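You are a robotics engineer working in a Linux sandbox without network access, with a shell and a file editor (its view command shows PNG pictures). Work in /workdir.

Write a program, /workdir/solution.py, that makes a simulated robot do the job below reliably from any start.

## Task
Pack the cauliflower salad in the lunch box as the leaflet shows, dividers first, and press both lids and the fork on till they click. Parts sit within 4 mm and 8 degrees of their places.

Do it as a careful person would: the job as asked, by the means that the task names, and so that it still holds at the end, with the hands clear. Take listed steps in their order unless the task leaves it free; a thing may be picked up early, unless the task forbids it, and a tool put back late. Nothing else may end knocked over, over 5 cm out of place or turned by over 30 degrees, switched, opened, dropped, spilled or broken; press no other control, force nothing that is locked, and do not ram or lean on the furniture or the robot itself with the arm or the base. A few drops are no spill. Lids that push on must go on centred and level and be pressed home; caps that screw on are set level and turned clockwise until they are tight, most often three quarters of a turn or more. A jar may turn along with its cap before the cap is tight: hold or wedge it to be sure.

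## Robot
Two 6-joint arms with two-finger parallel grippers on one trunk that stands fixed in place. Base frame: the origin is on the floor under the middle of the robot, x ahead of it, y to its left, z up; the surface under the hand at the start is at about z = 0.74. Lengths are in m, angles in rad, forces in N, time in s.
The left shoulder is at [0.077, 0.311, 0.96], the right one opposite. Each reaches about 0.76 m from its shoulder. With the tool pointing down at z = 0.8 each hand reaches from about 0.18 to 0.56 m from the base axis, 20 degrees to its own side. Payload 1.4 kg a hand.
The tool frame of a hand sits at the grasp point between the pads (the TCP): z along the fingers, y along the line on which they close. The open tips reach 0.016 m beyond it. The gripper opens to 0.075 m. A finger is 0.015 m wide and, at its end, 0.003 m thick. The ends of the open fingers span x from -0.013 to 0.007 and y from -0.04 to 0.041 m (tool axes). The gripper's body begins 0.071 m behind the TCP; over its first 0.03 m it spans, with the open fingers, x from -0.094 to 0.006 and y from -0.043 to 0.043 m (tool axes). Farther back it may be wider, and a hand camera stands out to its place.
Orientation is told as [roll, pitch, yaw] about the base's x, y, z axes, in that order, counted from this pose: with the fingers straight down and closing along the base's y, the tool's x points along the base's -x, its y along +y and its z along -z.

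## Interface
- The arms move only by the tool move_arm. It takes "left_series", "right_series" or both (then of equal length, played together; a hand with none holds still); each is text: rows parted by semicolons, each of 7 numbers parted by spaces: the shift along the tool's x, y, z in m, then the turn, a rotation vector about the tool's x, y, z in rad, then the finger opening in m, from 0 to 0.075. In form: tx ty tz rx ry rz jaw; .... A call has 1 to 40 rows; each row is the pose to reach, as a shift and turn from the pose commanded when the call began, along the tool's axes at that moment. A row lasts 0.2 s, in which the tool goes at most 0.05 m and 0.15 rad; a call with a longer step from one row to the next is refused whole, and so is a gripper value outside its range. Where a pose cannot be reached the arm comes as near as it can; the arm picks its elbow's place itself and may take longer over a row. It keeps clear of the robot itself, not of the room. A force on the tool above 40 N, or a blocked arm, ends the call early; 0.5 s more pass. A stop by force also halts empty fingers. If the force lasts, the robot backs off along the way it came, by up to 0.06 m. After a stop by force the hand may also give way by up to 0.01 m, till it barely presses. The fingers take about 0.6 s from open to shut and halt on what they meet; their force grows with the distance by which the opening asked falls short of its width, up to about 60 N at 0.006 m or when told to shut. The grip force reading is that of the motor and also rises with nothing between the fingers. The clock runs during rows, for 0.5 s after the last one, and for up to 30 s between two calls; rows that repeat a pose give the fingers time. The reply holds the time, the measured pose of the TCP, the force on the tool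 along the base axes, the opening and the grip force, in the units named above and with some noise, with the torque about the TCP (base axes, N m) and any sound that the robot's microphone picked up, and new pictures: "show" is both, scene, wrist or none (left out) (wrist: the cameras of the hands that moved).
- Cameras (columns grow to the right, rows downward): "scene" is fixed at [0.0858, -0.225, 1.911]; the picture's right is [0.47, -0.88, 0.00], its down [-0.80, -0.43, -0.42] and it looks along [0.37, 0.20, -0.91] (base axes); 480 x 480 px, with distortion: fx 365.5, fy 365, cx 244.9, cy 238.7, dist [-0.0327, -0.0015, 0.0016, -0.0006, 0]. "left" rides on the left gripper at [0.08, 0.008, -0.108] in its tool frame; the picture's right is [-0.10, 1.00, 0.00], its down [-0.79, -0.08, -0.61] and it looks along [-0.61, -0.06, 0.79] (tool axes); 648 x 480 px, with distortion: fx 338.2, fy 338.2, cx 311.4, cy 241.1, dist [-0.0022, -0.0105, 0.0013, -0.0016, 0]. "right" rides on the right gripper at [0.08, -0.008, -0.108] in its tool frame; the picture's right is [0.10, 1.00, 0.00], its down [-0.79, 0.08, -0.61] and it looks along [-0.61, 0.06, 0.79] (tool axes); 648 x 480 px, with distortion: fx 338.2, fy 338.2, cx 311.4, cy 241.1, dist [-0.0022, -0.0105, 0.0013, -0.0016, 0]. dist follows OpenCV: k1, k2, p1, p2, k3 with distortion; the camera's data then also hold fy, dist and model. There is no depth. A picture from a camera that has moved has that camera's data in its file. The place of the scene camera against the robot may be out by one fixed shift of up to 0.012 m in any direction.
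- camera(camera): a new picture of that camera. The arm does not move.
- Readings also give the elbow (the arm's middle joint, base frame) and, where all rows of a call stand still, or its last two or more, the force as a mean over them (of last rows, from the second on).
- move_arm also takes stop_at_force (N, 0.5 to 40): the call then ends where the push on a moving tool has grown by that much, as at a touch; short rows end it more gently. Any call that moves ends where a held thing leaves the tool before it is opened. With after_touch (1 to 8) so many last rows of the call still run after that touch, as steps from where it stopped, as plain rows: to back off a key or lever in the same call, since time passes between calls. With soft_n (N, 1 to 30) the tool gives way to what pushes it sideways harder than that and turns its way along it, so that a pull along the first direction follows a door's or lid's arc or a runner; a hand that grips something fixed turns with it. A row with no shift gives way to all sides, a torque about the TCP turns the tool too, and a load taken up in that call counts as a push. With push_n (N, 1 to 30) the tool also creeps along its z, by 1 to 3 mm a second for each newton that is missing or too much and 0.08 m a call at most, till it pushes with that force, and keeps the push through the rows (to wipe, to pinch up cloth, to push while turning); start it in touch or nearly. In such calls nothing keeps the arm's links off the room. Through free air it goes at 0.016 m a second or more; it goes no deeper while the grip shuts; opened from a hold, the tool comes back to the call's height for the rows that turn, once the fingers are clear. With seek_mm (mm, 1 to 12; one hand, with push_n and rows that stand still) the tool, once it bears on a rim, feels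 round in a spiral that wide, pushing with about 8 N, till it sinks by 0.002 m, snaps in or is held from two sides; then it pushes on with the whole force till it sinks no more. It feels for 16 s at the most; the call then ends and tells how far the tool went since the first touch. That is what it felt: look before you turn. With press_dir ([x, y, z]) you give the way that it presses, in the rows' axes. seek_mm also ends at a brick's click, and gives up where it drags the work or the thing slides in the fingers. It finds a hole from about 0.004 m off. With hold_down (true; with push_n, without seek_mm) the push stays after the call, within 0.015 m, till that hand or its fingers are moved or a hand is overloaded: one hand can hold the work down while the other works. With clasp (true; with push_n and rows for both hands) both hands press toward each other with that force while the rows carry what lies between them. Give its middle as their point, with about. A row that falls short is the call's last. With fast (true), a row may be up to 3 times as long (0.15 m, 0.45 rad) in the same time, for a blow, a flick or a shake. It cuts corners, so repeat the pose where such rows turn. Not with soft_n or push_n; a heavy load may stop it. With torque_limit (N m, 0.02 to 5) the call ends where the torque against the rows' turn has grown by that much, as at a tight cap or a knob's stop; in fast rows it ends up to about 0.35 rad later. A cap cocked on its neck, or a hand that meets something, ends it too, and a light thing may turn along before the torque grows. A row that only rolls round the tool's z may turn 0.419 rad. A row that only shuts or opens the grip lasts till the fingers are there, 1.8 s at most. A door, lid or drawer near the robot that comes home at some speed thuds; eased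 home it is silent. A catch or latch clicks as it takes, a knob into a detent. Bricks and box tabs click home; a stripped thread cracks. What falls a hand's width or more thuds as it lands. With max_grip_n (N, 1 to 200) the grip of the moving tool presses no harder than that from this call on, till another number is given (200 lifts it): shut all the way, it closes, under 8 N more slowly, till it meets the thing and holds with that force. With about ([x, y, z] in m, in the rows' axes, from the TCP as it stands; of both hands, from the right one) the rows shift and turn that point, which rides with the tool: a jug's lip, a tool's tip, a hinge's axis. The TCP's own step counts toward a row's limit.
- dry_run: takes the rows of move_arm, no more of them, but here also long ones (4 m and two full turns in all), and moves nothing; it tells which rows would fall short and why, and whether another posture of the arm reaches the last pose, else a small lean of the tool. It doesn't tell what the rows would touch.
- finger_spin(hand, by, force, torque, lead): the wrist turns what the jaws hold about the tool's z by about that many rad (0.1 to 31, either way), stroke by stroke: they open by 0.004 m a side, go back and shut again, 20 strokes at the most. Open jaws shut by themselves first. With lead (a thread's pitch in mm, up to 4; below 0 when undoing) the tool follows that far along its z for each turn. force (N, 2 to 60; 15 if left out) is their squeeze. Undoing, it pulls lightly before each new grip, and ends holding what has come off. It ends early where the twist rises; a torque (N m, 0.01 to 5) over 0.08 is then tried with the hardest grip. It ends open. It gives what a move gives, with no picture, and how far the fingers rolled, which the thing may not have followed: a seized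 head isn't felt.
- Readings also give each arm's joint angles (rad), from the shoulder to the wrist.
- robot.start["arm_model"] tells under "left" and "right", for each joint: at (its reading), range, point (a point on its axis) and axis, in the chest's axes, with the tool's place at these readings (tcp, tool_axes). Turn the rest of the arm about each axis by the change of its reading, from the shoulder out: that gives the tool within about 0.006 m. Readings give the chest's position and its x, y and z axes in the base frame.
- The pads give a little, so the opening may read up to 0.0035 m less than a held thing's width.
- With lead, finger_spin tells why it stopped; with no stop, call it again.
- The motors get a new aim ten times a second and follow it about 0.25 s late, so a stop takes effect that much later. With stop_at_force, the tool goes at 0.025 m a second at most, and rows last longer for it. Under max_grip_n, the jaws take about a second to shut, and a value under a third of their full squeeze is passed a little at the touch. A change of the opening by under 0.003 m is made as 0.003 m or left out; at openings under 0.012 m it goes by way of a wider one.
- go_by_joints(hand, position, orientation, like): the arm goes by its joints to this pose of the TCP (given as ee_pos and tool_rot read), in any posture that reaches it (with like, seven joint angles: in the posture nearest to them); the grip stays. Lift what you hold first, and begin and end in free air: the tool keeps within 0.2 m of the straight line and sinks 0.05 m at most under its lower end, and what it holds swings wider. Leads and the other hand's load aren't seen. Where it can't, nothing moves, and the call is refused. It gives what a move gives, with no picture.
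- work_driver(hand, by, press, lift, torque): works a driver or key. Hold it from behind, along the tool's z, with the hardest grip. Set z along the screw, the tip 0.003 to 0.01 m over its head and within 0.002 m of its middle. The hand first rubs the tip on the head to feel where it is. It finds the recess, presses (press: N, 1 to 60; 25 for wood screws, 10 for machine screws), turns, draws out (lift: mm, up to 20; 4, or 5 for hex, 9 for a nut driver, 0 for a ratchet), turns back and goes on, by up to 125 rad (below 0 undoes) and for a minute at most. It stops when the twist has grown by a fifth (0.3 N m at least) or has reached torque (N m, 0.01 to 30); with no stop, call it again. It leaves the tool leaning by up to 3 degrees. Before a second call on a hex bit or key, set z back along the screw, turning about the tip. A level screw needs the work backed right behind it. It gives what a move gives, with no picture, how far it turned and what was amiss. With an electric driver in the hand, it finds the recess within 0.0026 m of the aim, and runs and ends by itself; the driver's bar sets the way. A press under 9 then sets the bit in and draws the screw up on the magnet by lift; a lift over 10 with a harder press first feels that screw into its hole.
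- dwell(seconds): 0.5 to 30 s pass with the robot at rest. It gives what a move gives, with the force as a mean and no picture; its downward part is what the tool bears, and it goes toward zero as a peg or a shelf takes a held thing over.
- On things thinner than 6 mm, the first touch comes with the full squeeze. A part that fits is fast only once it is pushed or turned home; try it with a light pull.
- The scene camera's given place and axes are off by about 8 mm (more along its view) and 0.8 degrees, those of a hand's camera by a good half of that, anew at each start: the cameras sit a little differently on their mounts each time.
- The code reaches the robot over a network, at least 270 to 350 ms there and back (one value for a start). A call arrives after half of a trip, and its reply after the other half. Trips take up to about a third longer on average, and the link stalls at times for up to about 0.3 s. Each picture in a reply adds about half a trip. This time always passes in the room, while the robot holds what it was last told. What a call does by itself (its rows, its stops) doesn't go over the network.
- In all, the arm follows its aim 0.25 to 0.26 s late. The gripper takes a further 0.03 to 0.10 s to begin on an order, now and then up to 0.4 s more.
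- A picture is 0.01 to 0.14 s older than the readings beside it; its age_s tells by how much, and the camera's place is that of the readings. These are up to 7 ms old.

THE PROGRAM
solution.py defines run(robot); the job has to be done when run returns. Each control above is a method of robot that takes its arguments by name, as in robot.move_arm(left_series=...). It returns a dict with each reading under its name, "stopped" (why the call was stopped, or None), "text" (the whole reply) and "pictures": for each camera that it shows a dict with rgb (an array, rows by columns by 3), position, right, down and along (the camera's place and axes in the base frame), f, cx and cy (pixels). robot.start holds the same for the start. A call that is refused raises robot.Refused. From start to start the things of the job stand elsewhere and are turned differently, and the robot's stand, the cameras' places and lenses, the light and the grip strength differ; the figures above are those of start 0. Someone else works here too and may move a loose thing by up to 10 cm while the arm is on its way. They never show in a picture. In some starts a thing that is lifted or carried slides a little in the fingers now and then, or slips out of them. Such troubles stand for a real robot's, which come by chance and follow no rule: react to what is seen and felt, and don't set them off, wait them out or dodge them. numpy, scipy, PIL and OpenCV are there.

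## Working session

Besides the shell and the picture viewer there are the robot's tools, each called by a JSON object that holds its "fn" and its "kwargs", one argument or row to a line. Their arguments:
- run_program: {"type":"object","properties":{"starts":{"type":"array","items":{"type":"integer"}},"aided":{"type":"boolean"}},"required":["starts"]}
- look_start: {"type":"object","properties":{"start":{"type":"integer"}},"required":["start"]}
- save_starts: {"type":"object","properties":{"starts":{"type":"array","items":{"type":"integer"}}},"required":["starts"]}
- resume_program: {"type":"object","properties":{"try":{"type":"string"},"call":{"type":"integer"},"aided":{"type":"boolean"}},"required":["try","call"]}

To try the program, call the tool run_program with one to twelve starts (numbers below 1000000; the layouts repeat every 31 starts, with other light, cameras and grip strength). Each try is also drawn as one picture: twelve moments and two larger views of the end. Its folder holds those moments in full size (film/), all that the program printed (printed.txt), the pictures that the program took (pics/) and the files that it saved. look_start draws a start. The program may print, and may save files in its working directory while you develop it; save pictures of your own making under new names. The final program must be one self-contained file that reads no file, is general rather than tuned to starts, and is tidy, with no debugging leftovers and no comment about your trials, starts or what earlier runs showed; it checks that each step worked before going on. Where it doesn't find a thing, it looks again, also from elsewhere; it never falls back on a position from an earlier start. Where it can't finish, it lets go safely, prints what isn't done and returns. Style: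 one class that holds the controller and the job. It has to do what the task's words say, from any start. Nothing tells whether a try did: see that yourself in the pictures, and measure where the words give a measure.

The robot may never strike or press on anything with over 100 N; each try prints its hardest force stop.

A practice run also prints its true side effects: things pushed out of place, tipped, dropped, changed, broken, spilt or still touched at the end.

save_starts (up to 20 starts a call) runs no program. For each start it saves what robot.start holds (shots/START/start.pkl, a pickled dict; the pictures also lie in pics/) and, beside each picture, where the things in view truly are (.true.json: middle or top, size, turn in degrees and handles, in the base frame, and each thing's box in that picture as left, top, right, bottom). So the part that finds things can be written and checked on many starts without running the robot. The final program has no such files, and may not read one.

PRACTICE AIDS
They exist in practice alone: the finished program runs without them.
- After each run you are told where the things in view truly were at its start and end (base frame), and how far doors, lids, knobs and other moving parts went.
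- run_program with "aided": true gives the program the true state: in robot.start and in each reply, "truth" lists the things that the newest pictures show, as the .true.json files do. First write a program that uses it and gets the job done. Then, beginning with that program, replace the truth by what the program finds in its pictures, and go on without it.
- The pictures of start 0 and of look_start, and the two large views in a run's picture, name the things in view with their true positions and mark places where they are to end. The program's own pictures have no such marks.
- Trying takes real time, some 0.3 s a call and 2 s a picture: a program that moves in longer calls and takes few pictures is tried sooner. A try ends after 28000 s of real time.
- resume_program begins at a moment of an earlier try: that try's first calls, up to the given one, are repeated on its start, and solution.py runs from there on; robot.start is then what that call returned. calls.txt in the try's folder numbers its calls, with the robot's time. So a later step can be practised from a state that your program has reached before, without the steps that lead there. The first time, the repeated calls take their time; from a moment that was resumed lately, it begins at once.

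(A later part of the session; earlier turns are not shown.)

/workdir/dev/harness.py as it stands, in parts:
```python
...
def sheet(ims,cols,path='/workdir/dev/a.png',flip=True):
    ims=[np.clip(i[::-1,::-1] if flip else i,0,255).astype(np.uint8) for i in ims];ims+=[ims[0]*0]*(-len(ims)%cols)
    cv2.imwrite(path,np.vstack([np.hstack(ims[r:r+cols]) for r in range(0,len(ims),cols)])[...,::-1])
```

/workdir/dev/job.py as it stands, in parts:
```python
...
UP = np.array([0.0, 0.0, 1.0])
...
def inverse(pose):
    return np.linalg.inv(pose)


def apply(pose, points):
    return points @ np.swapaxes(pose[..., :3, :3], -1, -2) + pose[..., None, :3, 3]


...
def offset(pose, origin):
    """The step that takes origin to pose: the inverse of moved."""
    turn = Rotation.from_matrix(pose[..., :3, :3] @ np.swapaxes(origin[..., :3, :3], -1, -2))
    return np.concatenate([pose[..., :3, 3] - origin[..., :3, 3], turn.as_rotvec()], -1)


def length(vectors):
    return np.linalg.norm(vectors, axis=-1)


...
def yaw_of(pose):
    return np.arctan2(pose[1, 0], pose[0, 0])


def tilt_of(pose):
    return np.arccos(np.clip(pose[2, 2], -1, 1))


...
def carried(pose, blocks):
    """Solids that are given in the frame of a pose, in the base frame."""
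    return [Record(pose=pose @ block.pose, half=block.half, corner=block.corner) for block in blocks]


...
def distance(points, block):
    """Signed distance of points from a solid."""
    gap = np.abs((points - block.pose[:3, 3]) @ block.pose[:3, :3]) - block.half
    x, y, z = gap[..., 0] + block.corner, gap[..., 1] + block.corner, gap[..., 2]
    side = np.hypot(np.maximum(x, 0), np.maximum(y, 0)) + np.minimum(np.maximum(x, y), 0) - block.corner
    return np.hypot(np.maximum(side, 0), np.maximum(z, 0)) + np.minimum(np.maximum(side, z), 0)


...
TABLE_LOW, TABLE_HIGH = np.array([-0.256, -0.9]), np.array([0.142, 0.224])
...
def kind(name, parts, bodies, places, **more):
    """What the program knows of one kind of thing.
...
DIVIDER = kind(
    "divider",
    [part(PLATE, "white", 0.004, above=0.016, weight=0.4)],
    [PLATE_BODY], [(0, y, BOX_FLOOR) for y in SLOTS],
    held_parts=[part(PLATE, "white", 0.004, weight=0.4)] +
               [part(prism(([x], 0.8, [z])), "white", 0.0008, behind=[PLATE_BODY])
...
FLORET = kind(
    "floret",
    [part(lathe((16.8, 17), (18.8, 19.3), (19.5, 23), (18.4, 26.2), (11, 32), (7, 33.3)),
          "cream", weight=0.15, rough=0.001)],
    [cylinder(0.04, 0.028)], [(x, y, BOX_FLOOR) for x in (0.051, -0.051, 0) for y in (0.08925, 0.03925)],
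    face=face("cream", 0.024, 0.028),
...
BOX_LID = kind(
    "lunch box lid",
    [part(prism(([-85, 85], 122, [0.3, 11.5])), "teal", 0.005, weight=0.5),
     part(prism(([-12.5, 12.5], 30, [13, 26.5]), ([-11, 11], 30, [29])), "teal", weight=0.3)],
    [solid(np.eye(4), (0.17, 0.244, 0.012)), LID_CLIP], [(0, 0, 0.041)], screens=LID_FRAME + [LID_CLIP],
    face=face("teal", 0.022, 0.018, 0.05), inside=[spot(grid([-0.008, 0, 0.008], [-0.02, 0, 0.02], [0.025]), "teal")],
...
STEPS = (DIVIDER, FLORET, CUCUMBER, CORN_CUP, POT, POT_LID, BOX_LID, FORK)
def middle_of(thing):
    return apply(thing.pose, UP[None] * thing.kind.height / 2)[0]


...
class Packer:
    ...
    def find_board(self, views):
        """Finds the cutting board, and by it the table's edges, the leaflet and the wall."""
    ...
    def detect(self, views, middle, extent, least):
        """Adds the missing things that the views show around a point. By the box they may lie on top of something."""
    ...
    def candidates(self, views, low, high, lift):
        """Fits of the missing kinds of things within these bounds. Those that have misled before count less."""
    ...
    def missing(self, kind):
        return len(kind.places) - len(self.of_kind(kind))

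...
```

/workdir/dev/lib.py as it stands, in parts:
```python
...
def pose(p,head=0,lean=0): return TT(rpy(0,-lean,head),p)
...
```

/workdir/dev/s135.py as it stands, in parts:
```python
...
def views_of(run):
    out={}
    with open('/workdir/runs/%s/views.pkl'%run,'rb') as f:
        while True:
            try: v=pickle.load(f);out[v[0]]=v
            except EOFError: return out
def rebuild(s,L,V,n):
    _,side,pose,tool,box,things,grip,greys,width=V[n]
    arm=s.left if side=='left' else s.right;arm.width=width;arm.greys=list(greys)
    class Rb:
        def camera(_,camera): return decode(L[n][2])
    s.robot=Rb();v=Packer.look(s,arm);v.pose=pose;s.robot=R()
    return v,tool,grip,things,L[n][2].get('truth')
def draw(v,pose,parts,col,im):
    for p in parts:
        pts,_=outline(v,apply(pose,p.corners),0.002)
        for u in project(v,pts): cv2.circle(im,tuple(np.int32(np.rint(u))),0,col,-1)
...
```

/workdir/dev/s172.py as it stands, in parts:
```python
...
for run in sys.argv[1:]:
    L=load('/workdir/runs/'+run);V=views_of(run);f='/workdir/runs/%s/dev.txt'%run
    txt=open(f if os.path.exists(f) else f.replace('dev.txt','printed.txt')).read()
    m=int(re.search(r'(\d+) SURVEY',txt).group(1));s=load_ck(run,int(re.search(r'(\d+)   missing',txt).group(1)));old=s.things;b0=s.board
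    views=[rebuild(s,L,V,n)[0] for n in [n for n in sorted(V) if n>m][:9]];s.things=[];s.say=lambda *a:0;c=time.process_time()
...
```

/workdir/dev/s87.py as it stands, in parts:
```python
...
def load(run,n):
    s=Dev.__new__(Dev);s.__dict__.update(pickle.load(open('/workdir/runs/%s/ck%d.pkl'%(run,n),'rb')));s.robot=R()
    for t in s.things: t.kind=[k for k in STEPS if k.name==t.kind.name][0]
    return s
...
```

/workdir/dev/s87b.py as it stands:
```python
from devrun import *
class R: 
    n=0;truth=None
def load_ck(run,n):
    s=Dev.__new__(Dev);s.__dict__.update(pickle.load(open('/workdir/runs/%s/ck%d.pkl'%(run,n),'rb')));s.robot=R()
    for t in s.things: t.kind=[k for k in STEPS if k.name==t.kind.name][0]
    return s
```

```bash
cd /workdir/dev; grep -n "SURVEY\|missing" ../runs/055_start222/printed.txt | head; sed -n '/SURVEY/,/missing/p' ../runs/055_start222/printed.txt | head -50; cat devrun.py
```

```text
1:52 SURVEY
3:91   missing [] unsure []
52 SURVEY
71   admit [('floret', 0.19), ('floret', 0.18)] []
91   missing [] unsure []
"""Development runner: logs against the truth and keeps checkpoints."""
from job import *
from harness import *
import glob
NAMES={'floret':'raw floret','corn cup':'sweet corn cup','fork':'picnic fork'}
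def mm(x): return np.round(np.asarray(x,float)*1e3,1).tolist()
def dg(x): return np.round(np.degrees(x),1).tolist()
class Dev(Packer):
    quiet=True
    def say(s,*a): print(s.robot.n,*a,flush=True)
    def look(s,arm):
        v=super().look(arm);v.n=s.robot.n
        for t in s.robot.truth or []:
            if t['name']=='lunch box': s.tbox=t
        pickle.dump((s.robot.n,arm.side,v.pose,s.tool(arm),s.box,[(t.kind.name,t.pose,t.place,t is arm.held) for t in s.things],arm.grip if arm.held else None,arm.greys[:20],arm.width),open('views.pkl','ab'))
        return v
    def true(s,thing):
        T=[t for t in s.robot.truth or [] if t['name']==NAMES.get(thing.kind.name,thing.kind.name)]
        return min(T,key=lambda t:length(t['centre']-middle_of(thing))) if T else None
    def err(s,thing):
        t=s.true(thing)
        return 'e%s t%d/%d'%(mm(middle_of(thing)-t['centre']),np.degrees(tilt_of(thing.pose)),t['tilt']) if t else ''
    def rel(s,thing):
        """estimated and true offset from the nearest place, in the box frame"""
        t=s.true(thing);P=min(thing.kind.places,key=lambda P:length((s.box@P)[:3,3]-thing.pose[:3,3]));m=P[:3,3]+UP*thing.kind.height/2
        e=apply(inverse(s.box),middle_of(thing)[None])[0]-m;o='est%s t%d'%(mm(e),np.degrees(tilt_of(thing.pose)))
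        if t and hasattr(s,'tbox'): o+=' TRUE%s t%d'%(mm(about(2,-yaw_of(s.box))@(np.array(t['centre'])-s.tbox['centre']+(0,0,.025))-m),t['tilt'])
        return o
    def confirm(s,thing,views,*a):
        before=thing.pose;r=super().confirm(thing,views,*a);f=s.last_confirm
        s.say('  confirm',thing.kind.name[:8],len(views),'sc%.2f seen%.2f'%(f.score,f.seen),'d',mm(f.pose[:3,3]-before[:3,3]),s.rel(thing) if s.in_box(middle_of(thing)) else s.err(thing));return r
    def follow_box(s,view):
        if s.covered(): s.say('  covered');return False
        b=s.box;r=super().follow_box(view);f=s.last_box
        if not s.quiet or not r: s.say('  box sh%.2f seen%.2f'%(f.share,f.seen),'d',mm(f.pose[:3,3]-b[:3,3]),dg(yaw_of(f.pose)-yaw_of(b)),'z',mm(f.pose[2,3]-TABLE),'e',mm(f.pose[:2,3]-s.tbox['centre'][:2]) if hasattr(s,'tbox') else '')
        return r
    def check_grip(s,arm,view):
        g=inverse(arm.grip);r=super().check_grip(arm,view);f=s.last_grip;d=offset(inverse(s.tool(arm))@f.pose,g)
        s.say('  grip sc%.2f seen%.2f'%(f.score,f.seen),'w',mm(arm.width),'d',mm(d[:3]),dg(d[3:]),s.err(arm.held));return r
    def lower(s,arm,goal,heights,lever):
        r=super().lower(arm,goal,heights,lever);d=offset(s.tool(arm),goal)
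        s.say('  down',mm(d[:3]),dg(d[3:]),'att',np.round(np.degrees(angles_of(goal))).tolist(),'F',arm.force.round(0).tolist());return r
    def line_up(s,arm,goal,entry,lever):
        r=super().line_up(arm,goal,entry,lever)
        if not r: s.say('  HELD UP',mm(offset(s.tool(arm),goal)[:3]),'F',arm.force.round(0).tolist())
        return r
    def release(s,arm):
        t=arm.held
        if s.in_box(middle_of(t)): s.say('  let go',s.rel(t).split(' TRUE')[0],'F',arm.force.round(0).tolist())
        super().release(arm)
    def pick(s,thing,leg):
        s.say('PICK',thing.kind.name,thing.pose[:2,3].round(3),leg.arm.side,*(('cost%.1f'%leg.cost,'direct' if leg.spot is None else leg.spot[:2,3].round(2)) if hasattr(leg,'cost') else ('TURN',)))
        r=super().pick(thing,leg)
        if not r: s.say('  PICK FAILED w',mm(leg.arm.width))
        return r
    def put(s,*a):
        r=super().put(*a)
        if not r: s.say('  PUT FAILED')
        return r
    def press(s,thing):
        s.say('PRESS',thing.kind.name);s.last_force=None;super().press(thing);s.say('  pressed',s.last_force,s.clicked)
    def slide(s,thing,index,strokes):
        s.say('SLIDE',strokes.__name__,s.rel(thing));r=super().slide(thing,index,strokes)
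        s.say('  slid to',s.rel(thing).split(' TRUE')[0]) if r else s.say('  NO SLIDE')
        return r
    def study(s,thing):
        s.say('STUDY',thing.kind.name,thing.pose[:2,3].round(3));super().study(thing);s.say('  studied',[round(float(f.score),2) for f in s.last_finds],s.rel(thing) if s.in_box(middle_of(thing)) else s.err(thing))
    def inspect(s,things):
        s.say('INSPECT',len(things));return super().inspect(things)
    def survey(s):
        s.say('SURVEY');super().survey();s.say('  missing',[(k.name,s.missing(k)) for k in STEPS if s.missing(k)],'unsure',[t.kind.name for t in s.things if not t.sure])
    def admit(s,finds,least):
        n=len(s.things);super().admit(finds,least)
        if n>3 and finds: s.say('  admit',[(f.kind.name[:6],round(float(f.score),2)) for f in finds if f.score>.15],[(t.kind.name,s.err(t)) for t in s.things[n:]])
    def plan(s,thing,place):
        r=super().plan(thing,place)
        if r is None: s.say('NO PLAN',thing.kind.name,thing.pose[:3,3].round(3),dg(tilt_of(thing.pose)))
        return r
    def prepare(s):
        if s.box is None: super().prepare()
    def next_move(s,kind):
        s.save();return super().next_move(kind)
    def pack(s,kind):
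        s.save();super().pack(kind);s.say('DONE',kind.name)
    def save(s):
        pickle.dump({k:v for k,v in s.__dict__.items() if k not in('robot','drops','stage') and not k.startswith(('last_','all_'))},open('ck%d.pkl'%s.robot.n,'wb'))
    @classmethod
    def resume(cls,robot,run,n):
        s=cls.__new__(cls);s.__dict__.update(pickle.load(open('/workdir/runs/%s/ck%d.pkl'%(run,n),'rb')));s.robot=Rec(robot);s.robot.n=n
        for t in s.things: t.kind=[k for k in STEPS if k.name==t.kind.name][0]
        s.shunned=getattr(s,'shunned',[]);s.clicked=False;s.refuted=[([k for k in STEPS if k.name==a.name][0],b) for a,b in getattr(s,'refuted',[])]
        for a in s.arms: a.slipped=False
        for t in s.things: t.doubted=getattr(t,'doubted',False)
        if run.startswith('013'):
            s.room=ROBOT_BODY+carried(s.board,[BOARD,LEAFLET,WALL])+s.room[5:]
            for t in s.of_kind(DIVIDER): t.pose,t.fast=s.seat(DIVIDER,t.place),True
        return s
class Drop(Dev):
    """Practice only: opens the fingers at chosen moments. drops: {kind name: [stage or None for each carry]}"""
    drops={};stage=None
    def fumble(s,arm):
        s.say('*** DROP',arm.held.kind.name,s.stage,arm.held.pose[:3,3].round(3));s.stage=None
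        Packer.play(s,arm,[arm.aim]*3,min(OPEN,arm.width+.012));Packer.play(s,arm,[arm.aim]*6,0.0)
    def pick(s,thing,leg):
        r=super().pick(thing,leg);todo=s.drops.get(thing.kind.name)
        s.stage=todo.pop(0) if r and todo else None
        if s.stage=='rise': s.fumble(leg.arm);return False
        return r
    def drive(s,arm,path,**o):
        if arm.held and isinstance(s.stage,float):
            super().drive(arm,path[:int(len(path)*s.stage)+1]);s.fumble(arm);return 'lost'
        return super().drive(arm,path,**o)
    def line_up(s,arm,goal,entry,lever):
        if arm.held and s.stage=='hover': s.fumble(arm)
        if arm.held and s.stage=='half': s.creep(arm,raised(goal,.035),lever);s.fumble(arm)
        return super().line_up(arm,goal,entry,lever)
def whole(robot,p=None):
    p=p or Dev(Rec(robot));t=time.time();c=time.process_time()
    p.work();p.say('END',int(time.time()-t),int(time.process_time()-c))
def only(*kinds):
    class Part(Dev):
        def review(s): pass
        def pack(s,kind):
            if any(kind is k for k in kinds): super().pack(kind)
    return Part
class Bias(Dev):
    """Practice only: sets the first cucumbers down off their places."""
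    bias=None;active=False
    def seat(s,kind,index):
        p=super().seat(kind,index)
        if kind is CUCUMBER and s.active and s.bias and index in s.bias: p=p@shift(*s.bias[index])
        return p
    def put(s,arm,spot,index):
        k=arm.held.kind;s.active=k is CUCUMBER and spot is None
        r=super().put(arm,spot,index)
        if s.active and r and s.bias and index in s.bias: s.say('*** BIAS',index,s.bias.pop(index))
        s.active=False
        return r
def _straighten(s,arm):
    s.say('STRAIGHTEN');Packer.straighten(s,arm);s.say('  straightened',bool(arm.held))
def _slot_in(s,arm,goal,heights,lever):
    z0=s.tool(arm)[2,3]-goal[2,3];r=Packer.slot_in(s,arm,goal,heights,lever)
    s.say('  SLOT from',mm(z0),'to',mm(r),'el%.2f'%arm.q[2],'F',arm.force.round(0).tolist());return r
Dev.straighten=_straighten;Dev.slot_in=_slot_in
def _straighten(s,arm):
    s.say('STRAIGHTEN');Packer.straighten(s,arm)
    if arm.held: Dev.look(s,arm);s.say('  straightened',s.err(arm.held),s.true(arm.held)['foot_top_z'])
Dev.straighten=_straighten
def hushed(robot,p=None):
    import contextlib,re,collections
    with open('dev.txt','w') as f, contextlib.redirect_stdout(f): whole(robot,p)
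    rows=open('dev.txt').read().split('\n');c=collections.Counter()
    for r in rows:
        for k in('PUT FAILED','PICK FAILED','HELD UP','NO PLAN','STRAIGHTEN','SLIDE','SURVEY','out of reach','left the tool','passed its limit','blocked','thud','STUDY'):
            c[k]+=k in r
    print({k:v for k,v in c.items() if v},*rows[-4:-1],sep='\n')
```

```bash
cd /workdir/dev; cat > s173.py <<'E'
from s135 import *
import job,glob,re
run='055_start222'
L=load('/workdir/runs/'+run);V=views_of(run)
s=load_ck(run,91);old=s.things;b0=s.board
print([(o.kind.name,o.pose[:3,3].round(3).tolist()) for o in old])
ns=[n for n in sorted(V) if 52<n<=91];print(ns)
for group in (ns[:9],ns[9:18]):
    views=[rebuild(s,L,V,n)[0] for n in group];s.things=[];s.say=lambda *a:0
    ok=s.find_board(views);s.detect(views,s.box[:3,3],1.0,.3)
    for t in s.things:
        d=min([length(middle_of(t)-middle_of(o)) for o in old if o.kind is t.kind])
        if d>0.004 or not t.sure: print('  ',t.kind.name,t.pose[:3,3].round(3),mm(d),t.sure)
    print(len(s.things),[(k.name,s.missing(k)) for k in STEPS if s.missing(k)])
E
OMP_NUM_THREADS=1 python s173.py
```

```text
[('lunch box lid', [0.51, -0.488, 0.737]), ('divider', [0.303, -0.335, 0.745]), ('divider', [0.347, -0.327, 0.745]), ('dressing pot', [0.32, 0.22, 0.74]), ('cucumber chunk', [0.402, 0.064, 0.74]), ('corn cup', [0.311, 0.004, 0.74]), ('cucumber chunk', [0.321, 0.436, 0.741]), ('floret', [0.486, 0.096, 0.741]), ('fork', [0.309, -0.16, 0.74]), ('cucumber chunk', [0.403, 0.221, 0.747]), ('floret', [0.607, 0.268, 0.747]), ('floret', [0.499, 0.259, 0.747]), ('floret', [0.587, 0.35, 0.747]), ('dressing pot lid', [0.325, 0.324, 0.74]), ('floret', [0.569, 0.43, 0.74]), ('floret', [0.436, 0.432, 0.74])]
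[54, 56, 58, 60, 62, 65, 67, 69, 71, 74, 76, 78, 80, 82, 85, 87, 89, 91]
   divider [0.428 0.361 0.753] 693.3 True
15 [('floret', 1)]
16 []
```

```bash
cd /workdir/dev; cat > s174.py <<'E'
from s135 import *
import job,glob,re
run='055_start222'
L=load('/workdir/runs/'+run);V=views_of(run)
s=load_ck(run,91);old=s.things;b0=s.board
ns=[n for n in sorted(V) if 52<n<=91]
views=[rebuild(s,L,V,n)[0] for n in ns[:9]];s.things=[];s.say=lambda *a:0
ok=s.find_board(views);print(s.board[:3,3])
low=s.board[:2,3]+TABLE_LOW;high=s.board[:2,3]+TABLE_HIGH
F=s.candidates(views,low,high,0.0)
for f in F:
    if f.kind in (DIVIDER,FLORET): print(f.kind.name,f.pose[:3,3].round(3),dg(yaw_of(f.pose)),dg(tilt_of(f.pose)),'sc%.2f share%.2f seen%.2f'%(f.score,f.share,f.seen),np.round(f.fills,2),f.sure)
f=max([f for f in F if f.kind is DIVIDER and f.pose[1,3]>0],key=lambda f:f.score)
ims=[]
for v in views[:5]:
    im=np.ascontiguousarray(np.clip(v.image,0,255).astype(np.uint8))
    try: draw(v,f.pose,DIVIDER.parts,(255,0,0),im)
    except Exception as e: pass
    ims.append(im)
sheet(ims[1:5],2)
E
OMP_NUM_THREADS=1 python s174.py
```

```text
[0.5006 0.2574 0.74  ]
divider [ 0.303 -0.336  0.744] 99.8 0.0 sc0.66 share0.66 seen0.85 [1.] True
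divider [ 0.348 -0.327  0.743] 100.0 0.0 sc0.64 share0.64 seen0.93 [1.] True
divider [ 0.458 -0.579  0.745] 170.2 0.0 sc0.88 share0.88 seen0.66 [1.] True
divider [0.428 0.361 0.753] -0.4 0.0 sc0.77 share0.77 seen1.00 [1.] True
divider [0.312 0.456 0.745] 1.1 0.0 sc0.00 share0.04 seen0.85 [0.] False
divider [0.355 0.296 0.745] 91.2 0.0 sc0.00 share0.24 seen0.81 [0.] False
divider [0.517 0.461 0.745] 177.6 0.0 sc0.00 share0.00 seen0.83 [1.] False
floret [0.486 0.096 0.74 ] -0.0 0.0 sc0.83 share0.83 seen0.99 [1. 1.] True
floret [0.499 0.257 0.747] -0.0 0.0 sc0.78 share0.78 seen0.78 [1. 1.] True
floret [0.567 0.428 0.741] -0.0 0.0 sc0.78 share0.78 seen1.00 [1. 1.] True
floret [0.607 0.267 0.748] 0.0 0.0 sc0.80 share0.80 seen1.00 [1. 1.] True
floret [0.587 0.347 0.747] -0.0 0.0 sc0.76 share0.76 seen0.97 [1. 1.] True
floret [0.479 0.481 0.74 ] -0.0 0.0 sc0.08 share0.11 seen0.78 [1.   0.75] False
floret [0.242 0.489 0.751] 0.0 64.4 sc0.11 share0.26 seen1.00 [0.91 0.54] False
floret [ 0.563 -0.507  0.752] 135.2 63.0 sc0.20 share0.29 seen0.79 [1.   0.75] False
floret [ 0.436 -0.57   0.751] -180.0 64.4 sc0.24 share0.35 seen1.00 [1.   0.75] False
floret [ 0.529 -0.602  0.751] 135.1 64.0 sc0.11 share0.16 seen0.85 [1.   0.75] False
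floret [0.538 0.484 0.74 ] 0.0 0.0 sc0.14 share0.25 seen1.00 [1.   0.57] False
floret [0.43  0.502 0.751] -135.0 64.1 sc0.15 share0.22 seen1.00 [1.   0.75] False
floret [ 0.563 -0.474  0.751] 135.0 63.3 sc0.12 share0.18 seen1.00 [1.   0.75] False
floret [ 0.568 -0.386  0.751] -135.0 64.7 sc0.20 share0.29 seen0.88 [1.   0.75] False
floret [ 0.55  -0.54   0.752] 135.0 64.0 sc0.16 share0.23 seen0.98 [1.   0.75] False
floret [0.49  0.486 0.751] 0.0 63.7 sc0.06 share0.16 seen1.00 [1.   0.44] False
floret [0.36  0.484 0.74 ] -0.0 0.0 sc0.08 share0.11 seen1.00 [1.   0.75] False
floret [ 0.441 -0.358  0.752] -44.8 62.2 sc0.12 share0.31 seen1.00 [1.   0.43] False
floret [0.321 0.458 0.751] 90.0 65.4 sc0.29 share0.35 seen1.00 [1.   0.92] False
floret [0.288 0.457 0.751] 90.0 64.7 sc0.15 share0.38 seen1.00 [1.   0.44] False
floret [ 0.485 -0.584  0.74 ] 0.0 0.0 sc0.14 share0.18 seen1.00 [1.   0.75] False
floret [ 0.458 -0.575  0.751] -180.0 64.6 sc0.14 share0.20 seen1.00 [1.   0.75] False
floret [ 0.486 -0.533  0.74 ] 0.0 0.0 sc0.07 share0.14 seen1.00 [1.   0.51] False
floret [ 0.453 -0.475  0.74 ] -0.0 0.0 sc0.06 share0.10 seen1.00 [1.   0.57] False
floret [ 0.509 -0.44   0.74 ] -0.0 0.0 sc0.05 share0.12 seen0.85 [1.   0.42] False
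```

View /workdir/dev/a.png

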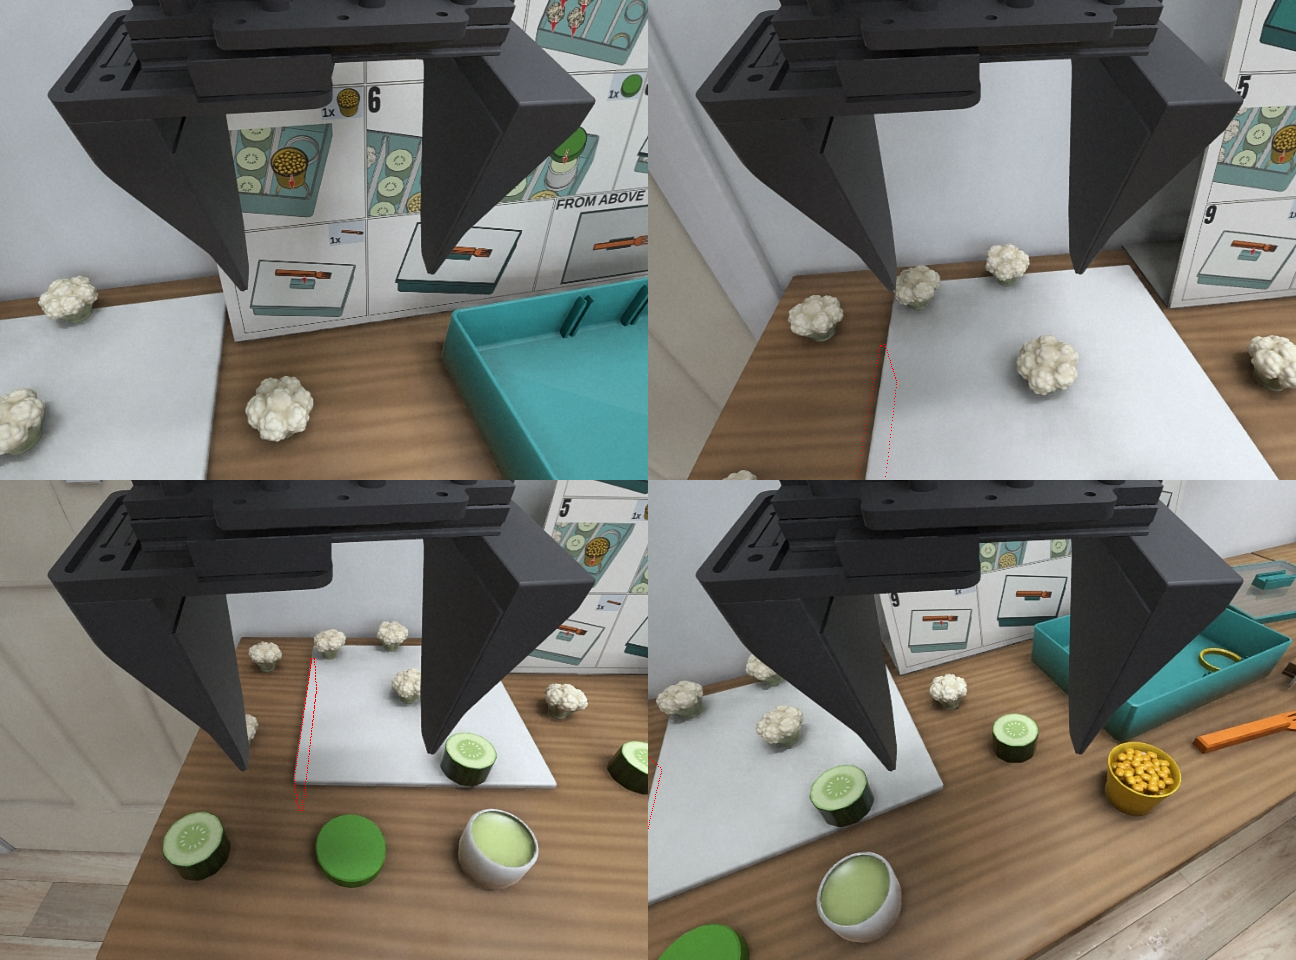

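```bash
cd /workdir/dev; cat > s175.py <<'E'
from s135 import *
import job,glob,re
for run in sys.argv[1:]:
    L=load('/workdir/runs/'+run);V=views_of(run);f='/workdir/runs/%s/dev.txt'%run
    txt=open(f if os.path.exists(f) else f.replace('dev.txt','printed.txt')).read()
    try:
        m=int(re.search(r'(\d+) SURVEY',txt).group(1));s=load_ck(run,int(re.search(r'(\d+)   missing',txt).group(1)));old=s.things;b0=s.board
    except Exception as e: print(run,'skip');continue
    views=[rebuild(s,L,V,n)[0] for n in [n for n in sorted(V) if n>m][:9]];s.things=[];s.say=lambda *a:0
    ok=s.find_board(views)
    F=s.candidates(views,s.board[:2,3]+TABLE_LOW,s.board[:2,3]+TABLE_HIGH,0.0)
    lid=[o for o in old if o.kind is BOX_LID]
    out=[];low={}
    for f in F:
        mid=apply(f.pose,UP[None]*f.kind.height/2)[0]
        d=min([length(mid-middle_of(o)) for o in old if o.kind is f.kind]+[9])
        if d<0.02: low[f.kind.name]=min(low.get(f.kind.name,1),f.score) if f.score>.3 else low.get(f.kind.name,1)
    for f in F:
        mid=apply(f.pose,UP[None]*f.kind.height/2)[0]
        d=min([length(mid-middle_of(o)) for o in old if o.kind is f.kind]+[9])
        near=min(old,key=lambda o:length(mid-middle_of(o)))
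        if d>=0.02 and f.score>0.35 and length(mid-middle_of(near))>.025:
            out.append('%s %.2f(true %.2f) brd%s lid%s'%(f.kind.name[:7],f.score,low.get(f.kind.name,0),mm(f.pose[:2,3]-s.board[:2,3]),mm(distance(f.pose[:3,3]*(1,1,0)+(0,0,.745),carried(lid[0].pose,BOX_LID.bodies)[0])) if lid else ''))
    print(run,'div%.2f'%low.get('divider',0),out,flush=True)
E
R=$(cd ../runs; ls -d 055_* 056_* 053_* 054_* 2>/dev/null); echo $R; A=$(echo $R | cut -d' ' -f1-11); B=$(echo $R | cut -d' ' -f12-); (OMP_NUM_THREADS=1 python s175.py $A > o1.txt 2>&1 &  OMP_NUM_THREADS=1 python s175.py $B > o2.txt 2>&1; wait); cat o1.txt o2.txt
```

```text
053_start156 053_start160 053_start171 053_start193 053_start202 053_start65 054_start160 054_start165 054_start167 054_start171 055_start162 055_start171 055_start217 055_start219 055_start222 055_start226 056_start171 056_start218 056_start220 056_start221 056_start223 056_start224 056_start225 056_start226 056_start227 056_start228 056_start230 056_start233
053_start156 div1.00 ['divider 0.74(true 1.00) brd[-41.2, -820.6] lid-5.4']
053_start160 div0.93 ['divider 0.73(true 0.93) brd[-26.8, -837.2] lid-4.1', 'fork 0.39(true 0.85) brd[-179.7, -338.6] lid300.6']
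053_start171 div0.94 ['divider 0.48(true 0.94) brd[-16.2, -808.6] lid-5.6']
053_start193 div1.00 ['divider 0.42(true 1.00) brd[19.4, -784.6] lid-4.6', 'fork 0.50(true 0.91) brd[-244.6, -391.6] lid266.9']
053_start202 div0.93 ['divider 0.46(true 0.93) brd[-16.8, -809.6] lid-5.1']
053_start65 div1.00 ['divider 0.70(true 1.00) brd[-18.3, -798.2] lid-5.4', 'fork 0.45(true 0.93) brd[-191.4, -284.0] lid322.3']
054_start160 div0.97 ['divider 0.67(true 0.97) brd[-26.4, -836.6] lid-4.9', 'fork 0.41(true 0.34) brd[-179.2, -338.4] lid300.9']
054_start165 div1.00 ['divider 0.81(true 1.00) brd[13.6, -813.7] lid-5.3', 'floret 0.39(true 0.58) brd[96.8, -738.6] lid-5.4', 'fork 0.40(true 0.93) brd[-212.2, -261.3] lid374.8']
054_start167 div0.92 ['divider 0.79(true 0.92) brd[-20.5, -790.9] lid-5.5', 'fork 0.36(true 0.91) brd[-156.5, -354.0] lid238.3', 'fork 0.49(true 0.91) brd[-228.3, -224.1] lid386.6']
054_start171 div0.94 ['divider 0.44(true 0.94) brd[-18.5, -809.4] lid-5.8']
055_start162 div0.98 ['divider 0.64(true 0.98) brd[14.6, -784.9] lid-5.9', 'fork 0.42(true 0.83) brd[-237.4, -390.8] lid262.3']
055_start171 div0.94 ['divider 0.47(true 0.94) brd[-19.1, -809.8] lid-5.7']
055_start217 div1.00 ['divider 0.77(true 1.00) brd[-71.7, 112.9] lid688.9', 'divider 0.55(true 1.00) brd[-1.5, -793.0] lid-5.3', 'lunch b 0.38(true 0.91) brd[-115.8, -482.2] lid115.2', 'fork 0.38(true 0.91) brd[-164.8, -326.7] lid274.8']
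055_start219 div1.00 ['divider 0.54(true 1.00) brd[-33.0, -871.8] lid-5.7']
055_start222 div0.64 ['divider 0.88(true 0.64) brd[-42.1, -836.7] lid-4.6', 'divider 0.77(true 0.64) brd[-72.9, 104.1] lid715.2', 'fork 0.38(true 0.74) brd[-180.0, -338.8] lid300.3']
055_start226 div0.94 ['divider 0.78(true 0.94) brd[-26.0, -805.4] lid-6.0', 'divider 0.37(true 0.94) brd[-28.3, -609.3] lid-6.0']
056_start171 div0.92 ['divider 0.47(true 0.92) brd[-19.1, -808.2] lid-5.1']
056_start218 div1.00 ['divider 0.37(true 1.00) brd[-31.5, -622.3] lid-5.5', 'divider 0.72(true 1.00) brd[-40.8, -819.0] lid-5.5']
056_start220 div0.94 ['divider 0.67(true 0.94) brd[-12.3, -804.2] lid-5.6', 'fork 0.45(true 0.49) brd[-189.4, -284.4] lid321.8']
056_start221 div0.99 ['divider 0.64(true 0.99) brd[-10.1, -805.3] lid-5.5', 'fork 0.40(true 0.87) brd[-226.0, -234.5] lid382.5', 'fork 0.45(true 0.87) brd[-192.3, -374.2] lid241.8']
056_start223 div0.93 ['divider 0.55(true 0.93) brd[-19.6, -798.6] lid-5.4', 'floret 0.77(true 0.44) brd[-30.3, -160.4] lid423.0']
056_start224 div1.00 ['divider 0.56(true 1.00) brd[14.0, -782.7] lid-4.5', 'divider 0.73(true 1.00) brd[-83.6, -455.3] lid115.5', 'fork 0.41(true 0.81) brd[-239.1, -391.2] lid261.2']
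056_start225 div0.99 ['divider 0.65(true 0.99) brd[-38.3, -803.8] lid-4.8', 'fork 0.36(true 0.92) brd[-236.8, -400.8] lid254.4', 'fork 0.38(true 0.92) brd[-233.7, -256.8] lid367.6']
056_start226 div0.93 ['divider 0.75(true 0.93) brd[-28.0, -805.5] lid-5.8', 'divider 0.37(true 0.93) brd[-34.8, -609.7] lid-5.8', 'lunch b 0.35(true 0.96) brd[-113.8, -444.9] lid157.0', 'fork 0.36(true 0.89) brd[-222.3, -427.3] lid219.0']
056_start227 div1.00 ['divider 0.42(true 1.00) brd[-5.5, -807.1] lid-6.0']
056_start228 div0.98 ['divider 0.43(true 0.98) brd[-38.0, -615.8] lid-5.4', 'divider 0.56(true 0.98) brd[-37.0, -815.5] lid-5.6', 'divider 0.88(true 0.98) brd[36.8, -683.2] lid-5.3', 'divider 0.56(true 0.98) brd[-254.3, -223.9] lid411.9', 'fork 0.40(true 0.90) brd[-214.2, -429.3] lid213.4', 'fork 0.36(true 0.90) brd[-209.2, -428.1] lid211.5']
056_start230 div0.93 ['divider 0.67(true 0.93) brd[-4.1, -792.2] lid-5.6']
056_start233 div0.92 ['fork 0.39(true 0.84) brd[-199.7, -312.9] lid321.5']
```

```bash
cd /workdir/dev; cat > s176.py <<'E'
import re,glob,os
for d in sorted(glob.glob('/workdir/runs/05[0-6]_*')):
    f=d+'/dev.txt'
    f=f if os.path.exists(f) else d+'/printed.txt'
    if not os.path.exists(f): continue
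    out=[];on=False
    for r in open(f):
        if 'PICK ' in r and 'FAILED' not in r: 
            on='divider' in r
            if on: out.append('|')
        if on:
            m=re.search(r'grip sc([\d.]+) .* d \[.*?\] \[(.*?), (.*?), (.*?)\].* t(\d+)/(\d+)',r)
            if m: out.append('%s(%s/%s)'%(m.group(3),m.group(5),m.group(6)))
            m=re.search(r'SLOT from (\S+) to (\S+)',r)
            if m: out.append('>%d'%float(m.group(2)))
            if 'STRAIGHTEN' in r: out.append('STR')
    if out: print(os.path.basename(d)[:12],' '.join(out)[:260])
E
python s176.py
```

```text
050_start100 |
050_start16 |
050_start162 |
050_start193 |
050_start202 |
050_start47 |
052_start156 | -0.0(0/1) -0.1(0/1) -0.1(1/1) -0.1(1/2) >0 | -0.1(0/0) -0.0(0/1) -0.0(1/1) -0.0(1/1) 0.6(0/7) 0.7(1/5) 0.5(1/4) >47 0.4(0/5) 0.4(1/3) >22 STR 0.2(0/1) 0.1(0/1) -0.2(1/2) >1
052_start160 | 0.6(0/2) 0.7(0/2) 1.4(1/1) 0.0(2/2) >2 | -0.0(0/0) -0.1(0/0) 0.1(1/1) 0.0(1/2) 0.4(0/9) 0.2(2/11) -0.2(2/11) >28 STR -0.7(0/2) -0.1(0/1) -0.1(2/2) -0.0(2/3) >1
052_start162 | -0.3(0/1) 0.1(0/1) -0.1(1/2) -0.0(1/1) >1 | -0.3(0/1) 0.0(0/1) 0.0(0/1) -0.0(6/6) >41 0.1(1/2) -0.0(1/1) 0.1(1/1) >-1
052_start171 | -0.1(0/0) -0.0(0/0) -0.1(1/1) >3 | -0.6(0/0) 0.0(0/0) -0.0(1/1) 0.7(0/12) 1.4(0/11) >34 0.7(0/12) 0.8(0/10) >27 STR -0.7(0/1) -0.2(1/5) 0.1(0/5) 0.3(1/3) 0.5(0/3) >47 -0.4(0/3) -0.2(1/2) -0.0(1/2) >50 -0.1(0/2) -0.0(1/1) -0.1(1/2) >50 0.3(0/2) 0.0(1/2) 0.0(1
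052_start47 | -0.0(0/1) 0.1(0/0) -0.2(1/2) 0.1(1/2) >44 -0.0(1/1) -0.1(0/1) >0 | -0.4(0/1) -0.1(0/1) -0.2(1/1) -0.1(1/2) -0.2(5/5) 0.2(1/1) >5
052_start65 | -0.0(0/0) -0.3(0/0) -1.5(3/1) >0 | 0.0(0/0) -0.3(0/0) -1.3(2/1) -1.5(1/9) -0.0(1/9) 0.1(1/9) >24 STR -0.3(0/1) -0.2(0/1) -0.1(1/2) >2
053_start156 | 0.0(0/0) -0.1(0/1) -0.1(2/2) >0 | -0.1(0/1) -0.1(0/0) 0.2(1/1) 0.4(0/4) 0.4(1/3) 0.3(1/3) >4
053_start160 | 0.2(0/1) 0.0(0/1) -0.1(2/2) >2 | -0.0(0/1) 0.0(0/0) 0.1(1/1) 0.8(0/11) 1.6(0/9) 0.4(2/8) >25 STR -1.4(0/4) -0.4(0/5) -0.4(2/3) 0.0(2/3) >50 -0.2(0/3) -0.7(2/2) -0.3(2/3) >40 -0.1(0/5) 0.3(1/3) >39 STR 0.1(0/5) -0.1(0/5) 0.1(2/3) 0.0(1/3) >26 -0.8(0/4) -0.3(2
053_start171 | -0.0(0/0) 0.0(0/0) 0.0(1/1) >-1 | -0.4(0/0) -0.1(0/0) -0.1(1/1) 1.4(0/9) 0.8(0/8) >32 1.3(0/14) 0.9(1/12) >30 STR 0.1(0/1) 0.1(0/1) 0.1(1/2) >47 0.2(0/1) -0.0(1/1) 0.2(1/1) >0
053_start193 | -0.2(0/1) 0.0(0/1) 0.0(1/1) >0 | -0.3(0/1) 0.1(0/0) 0.0(2/3) 0.0(2/2) -0.1(0/1) -0.1(5/6) 0.0(2/3) >-1
053_start202 | -0.1(0/0) -0.1(0/0) -0.0(1/1) -0.0(1/1) >-1 | -0.6(0/0) -0.1(0/0) -0.0(1/1) 0.9(0/6) 0.5(1/4) 0.4(1/4) >48 0.4(1/5) 0.4(1/3) 1.1(0/3) >2
053_start65 | -1.5(1/1) -0.3(1/1) 0.0(2/0) >1 | -0.0(0/1) -1.4(1/0) 0.1(2/1) -2.1(2/7) -1.5(2/6) -1.7(3/6) >1
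054_start160 | 0.2(0/1) -0.1(0/0) 0.1(1/1) >1 | 0.0(0/1) 0.0(0/0) -0.0(2/2) -0.6(1/16) 0.8(0/16) 0.8(1/18) >14 STR -0.2(0/0) -0.1(0/0) 0.0(1/1) 0.0(1/2) >0
054_start165 | -0.4(0/0) -0.2(0/0) -0.1(1/2) >0 | -0.6(1/1) -0.1(0/1) -0.1(1/2) -0.2(2/11) -0.1(2/12) >26 STR -0.4(0/1) -0.3(0/0) -0.1(1/1) -0.0(1/1) >3
054_start167 | -0.1(0/0) 0.0(0/0) 0.0(1/1) 0.0(1/1) >3 | 1.1(0/2) 0.1(0/1) 0.0(1/1) -0.3(4/6) -0.3(2/4) -0.2(1/3) >1
054_start171 | -0.2(0/0) 0.0(0/0) -0.0(0/1) >2 | -0.5(0/1) -0.1(0/0) -0.0(1/1) 0.0(0/1) -0.2(6/6) 0.0(1/1) 0.0(0/1) >1
055_start162 | -0.0(0/1) -0.1(0/1) -0.1(1/2) >0 | -0.1(0/0) 0.0(0/1) 0.0(0/1) 0.0(0/1) >1
055_start171 | 0.1(0/0) -0.0(0/1) -0.0(1/2) >44 -0.0(1/1) -0.0(0/1) -0.0(1/1) >0 | -0.6(0/1) -0.1(0/0) 0.0(1/2) >0
055_start217 | 1.0(1/2) -0.0(0/1) -0.3(2/1) >3 | -0.4(0/1) -0.4(0/0) -0.1(2/2) >1
055_start219 | -0.5(0/0) 0.0(0/0) 0.0(1/1) >0 | 0.0(0/1) 0.0(0/0) -0.0(1/1) >0
055_start222 | 0.0(0/1) -0.0(0/0) -0.1(2/2) >0 | -0.0(0/0) -0.2(0/1) 0.1(1/2) >0
055_start226 | -0.0(0/0) 0.0(0/1) -0.1(1/2) >0 | -0.1(0/0) 0.1(0/1) -0.1(2/2) >-1 | -0.0(0/1) -0.0(0/1) -0.0(1/2) >40 0.0(0/0) -0.0(2/3) >46 -0.1(0/0) 0.0(2/3) >46 STR 0.0(0/0) 0.0(0/0) 0.0(1/2) >44 0.0(1/2) 0.0(2/3) >45 0.1(0/1) -0.0(2/3) >45 STR 0.0(0/0) 0.0(0/1) 0.0(2/2
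056_start171 | 0.2(0/6) 0.5(0/6) 0.4(1/4) >48 0.0(1/3) 0.1(2/2) 0.1(1/2) >49 -0.0(0/1) 0.1(1/1) -0.1(0/2) >43 STR -0.1(0/0) 0.1(0/1) -0.1(1/1) >0 | -0.4(0/0) -0.1(0/0) -0.1(1/1) >43 0.4(2/3) 0.0(0/1) -0.0(1/1) >0
056_start218 | 0.0(0/0) -0.2(0/0) -0.0(1/2) -0.0(1/2) >0 | -0.0(0/1) -0.0(0/0) -0.0(1/2) >0
056_start220 | -0.0(0/0) 0.2(0/0) -0.1(1/1) >0 | 0.0(0/0) 0.1(0/0) -0.1(2/2) >1
056_start221 | 0.5(0/1) -0.2(0/1) 0.0(1/1) -0.1(1/2) >1 | -1.0(0/0) -0.1(0/1) 0.2(1/1) >1
056_start223 | 0.1(0/0) -0.0(0/0) 0.1(1/1) >1 | 0.2(0/0) -0.1(0/0) 0.1(1/2) >0
056_start224 | -0.4(0/1) -0.1(0/1) -0.0(1/1) >1 | -0.5(1/1) -0.0(0/1) 0.0(2/2) -0.0(1/2) >1
056_start225 | 0.0(0/0) 0.0(0/0) -0.2(2/2) 0.3(2/2) >0 | -0.1(0/1) 0.0(0/1) 0.0(1/2) -0.1(2/2) >1
056_start226 | -0.5(0/0) 0.1(0/0) 0.4(1/2) >1 | 0.3(0/0) 0.0(0/0) -0.3(2/3) >0
056_start227 | -0.1(0/1) -0.0(0/0) 0.0(1/2) -0.0(1/2) >2 | -0.5(1/1) 0.2(0/0) 0.0(1/1) >1
056_start228 | -0.4(0/1) 0.1(0/1) -0.0(1/2) 0.0(2/2) >2 | -1.8(2/1) -0.9(1/1) -0.5(2/2) -0.1(2/2) >49 -0.0(0/2) >21 STR -3.2(3/1) -0.4(0/3) 0.4(1/2) >48 -0.1(1/2) 0.1(2/2) 0.2(2/2) >26 STR -3.0(2/0) -0.5(0/3) 0.3(1/2) 0.1(1/2) >19 -0.8(0/3) 0.9(1/2) -0.1(2/2) >33 -0.1(2/6)
056_start230 | 0.6(1/1) 0.1(1/1) -0.0(1/1) >3 | -0.7(0/1) 0.0(0/0) -0.1(2/2) >1
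056_start233 | -0.3(0/0) -0.6(0/1) 0.1(1/1) >1 | -1.0(1/1) 0.1(0/0) 0.0(1/1) 0.0(1/1) >0
```

```bash
cd /workdir/dev; grep -n "grip sc\|SLOT\|STRAI\|PICK div" ../runs/056_start228/dev.txt | head -24 | cut -c1-150; cat > s177.py <<'E'
from s135 import *
import re
run=sys.argv[1];L=load('/workdir/runs/'+run);V=views_of(run)
ns=[int(n) for n in sys.argv[2:]]
ck=max(int(re.search(r'ck(\d+)',f).group(1)) for f in glob.glob('/workdir/runs/%s/ck*.pkl'%run) if int(re.search(r'ck(\d+)',f).group(1))<ns[0])
s=load_ck(run,ck);ims=[]
for n in ns:
    v,tool,grip,things,T=rebuild(s,L,V,n);im=np.ascontiguousarray(np.clip(v.image*1.1,0,255).astype(np.uint8))
    guess=tool@inverse(grip);t=min([t for t in T if t['name']=='divider'],key=lambda t:length(t['centre']-guess[:3,3]))
    for sp in (0.03,0.004):
        f=fit([v],guess,DIVIDER.held_parts,[0.003,0.0007,0.003,0.005,sp,0.005],(20,12,6,4),axes=tool[:3,:3])
        d=offset(inverse(tool)@f.pose,inverse(grip));print(n,sp,'sh%.2f'%f.share,mm(d[:3]),dg(d[3:]),'e',mm(apply(f.pose,UP[None]*.022)[0]-t['centre']))
        draw(v,f.pose,DIVIDER.parts,(255,0,0) if sp>.01 else (0,0,255),im)
    ims.append(im)
sheet(ims,2)
E
```

```text
3:73 PICK divider [ 0.29  -0.201] right cost0.0 direct
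6:89   grip sc0.90 seen0.39 w 2.0 d [-0.9, -0.1, 0.6] [-0.1, -0.4, 0.0] e[-1.1, 0.3, 1.9] t0/1
7:95   grip sc0.92 seen0.39 w 2.0 d [-0.1, -0.0, 0.2] [-0.1, 0.1, 0.1] e[-0.0, 0.6, 1.3] t0/1
8:98   grip sc0.92 seen0.39 w 2.0 d [-0.0, -0.0, 0.1] [-0.0, -0.0, 0.0] e[0.0, 0.6, 2.2] t1/2
9:103   grip sc0.92 seen0.39 w 2.0 d [-0.0, -0.0, 0.0] [-0.0, 0.0, 0.0] e[-0.7, -0.5, 0.5] t2/2
11:108   SLOT from 59.5 to 2.7 el-0.39 F [-1.0, -0.0, 2.0]
14:111 PICK divider [ 0.248 -0.191] right cost0.0 direct
17:127   grip sc0.87 seen0.39 w 2.0 d [-1.9, -0.0, 0.1] [-0.0, -1.8, 0.0] e[-1.3, -0.4, 2.7] t2/1
18:130   grip sc0.82 seen0.39 w 2.0 d [-0.2, 0.0, 0.0] [-0.0, -0.9, 0.0] e[-1.3, -0.9, 1.5] t1/1
19:133   grip sc0.82 seen0.39 w 2.0 d [0.0, -0.0, -0.1] [0.0, -0.5, 0.0] e[-0.1, -0.1, 2.0] t2/2
20:136   grip sc0.82 seen0.39 w 2.0 d [-0.1, -0.0, -0.1] [0.0, -0.1, 0.0] e[-0.4, 0.1, 2.2] t2/2
21:138   SLOT from 58.4 to 49.6 el-0.25 F [-6.0, -4.0, 7.0]
22:140   grip sc0.82 seen0.39 w 2.0 d [0.0, -0.0, -0.0] [0.0, -0.0, 0.0] e[-0.7, -0.6, 4.0] t0/2
24:143   SLOT from 57.9 to 21.9 el-0.21 F [4.0, 4.0, 9.0]
26:145 STRAIGHTEN
29:162   grip sc0.83 seen0.40 w 2.0 d [-2.4, 0.1, -1.2] [0.2, -3.2, 0.0] e[-0.8, -0.0, 1.5] t3/1
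30:165   grip sc0.83 seen0.40 w 2.0 d [0.1, -0.0, -0.6] [0.1, -0.4, 0.0] e[-1.3, -0.3, 2.3] t0/3
31:170   grip sc0.80 seen0.39 w 2.0 d [-0.0, -0.1, -0.3] [0.1, 0.4, 0.0] e[-0.7, -0.3, 3.3] t1/2
32:171   SLOT from 56.3 to 48.3 el-0.26 F [-8.0, -5.0, 7.0]
33:173   grip sc0.82 seen0.39 w 2.0 d [-0.1, -0.0, -0.3] [0.1, -0.1, 0.0] e[-1.0, 0.1, 4.0] t1/2
34:176   grip sc0.80 seen0.39 w 2.0 d [0.1, -0.0, -0.2] [0.0, 0.1, 0.0] e[-0.6, 0.0, 4.0] t2/2
35:178   grip sc0.84 seen0.39 w 2.0 d [-0.0, -0.0, -0.0] [0.0, 0.2, 0.0] e[0.0, -0.5, 3.8] t2/2
37:181   SLOT from 59.3 to 26.2 el-0.20 F [0.0, 1.0, 9.0]
39:183 STRAIGHTEN
```

```bash
cd /workdir/dev; sed -i 's/^import re$/import re,glob/' s177.py; OMP_NUM_THREADS=1 python s177.py 056_start228 89 127 162 130
```

```text
89 0.03 sh0.90 [-0.9, -0.1, 0.6] [-0.1, -0.4, 0.0] e [-1.1, 0.3, 1.9]
89 0.004 sh0.90 [-0.9, -0.1, 1.0] [-0.1, -0.0, 0.1] e [-1.0, 0.3, 1.6]
127 0.03 sh0.87 [-1.9, -0.0, 0.1] [-0.0, -1.8, 0.0] e [-1.3, -0.4, 2.7]
127 0.004 sh0.90 [-1.6, -0.1, 0.5] [-0.0, -0.0, 0.0] e [-1.0, -0.5, 2.3]
162 0.03 sh0.83 [-2.4, 0.1, -1.2] [0.2, -3.2, 0.0] e [-0.8, -0.0, 1.5]
162 0.004 sh0.59 [0.1, 0.0, -0.5] [0.1, -0.0, 0.0] e [-2.1, -0.0, 0.8]
130 0.03 sh0.82 [-0.2, 0.0, 0.0] [-0.0, -0.9, 0.0] e [-1.3, -0.9, 1.5]
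130 0.004 sh0.89 [-0.1, -0.0, 0.2] [-0.0, -0.0, 0.0] e [-1.1, -0.9, 1.4]
```

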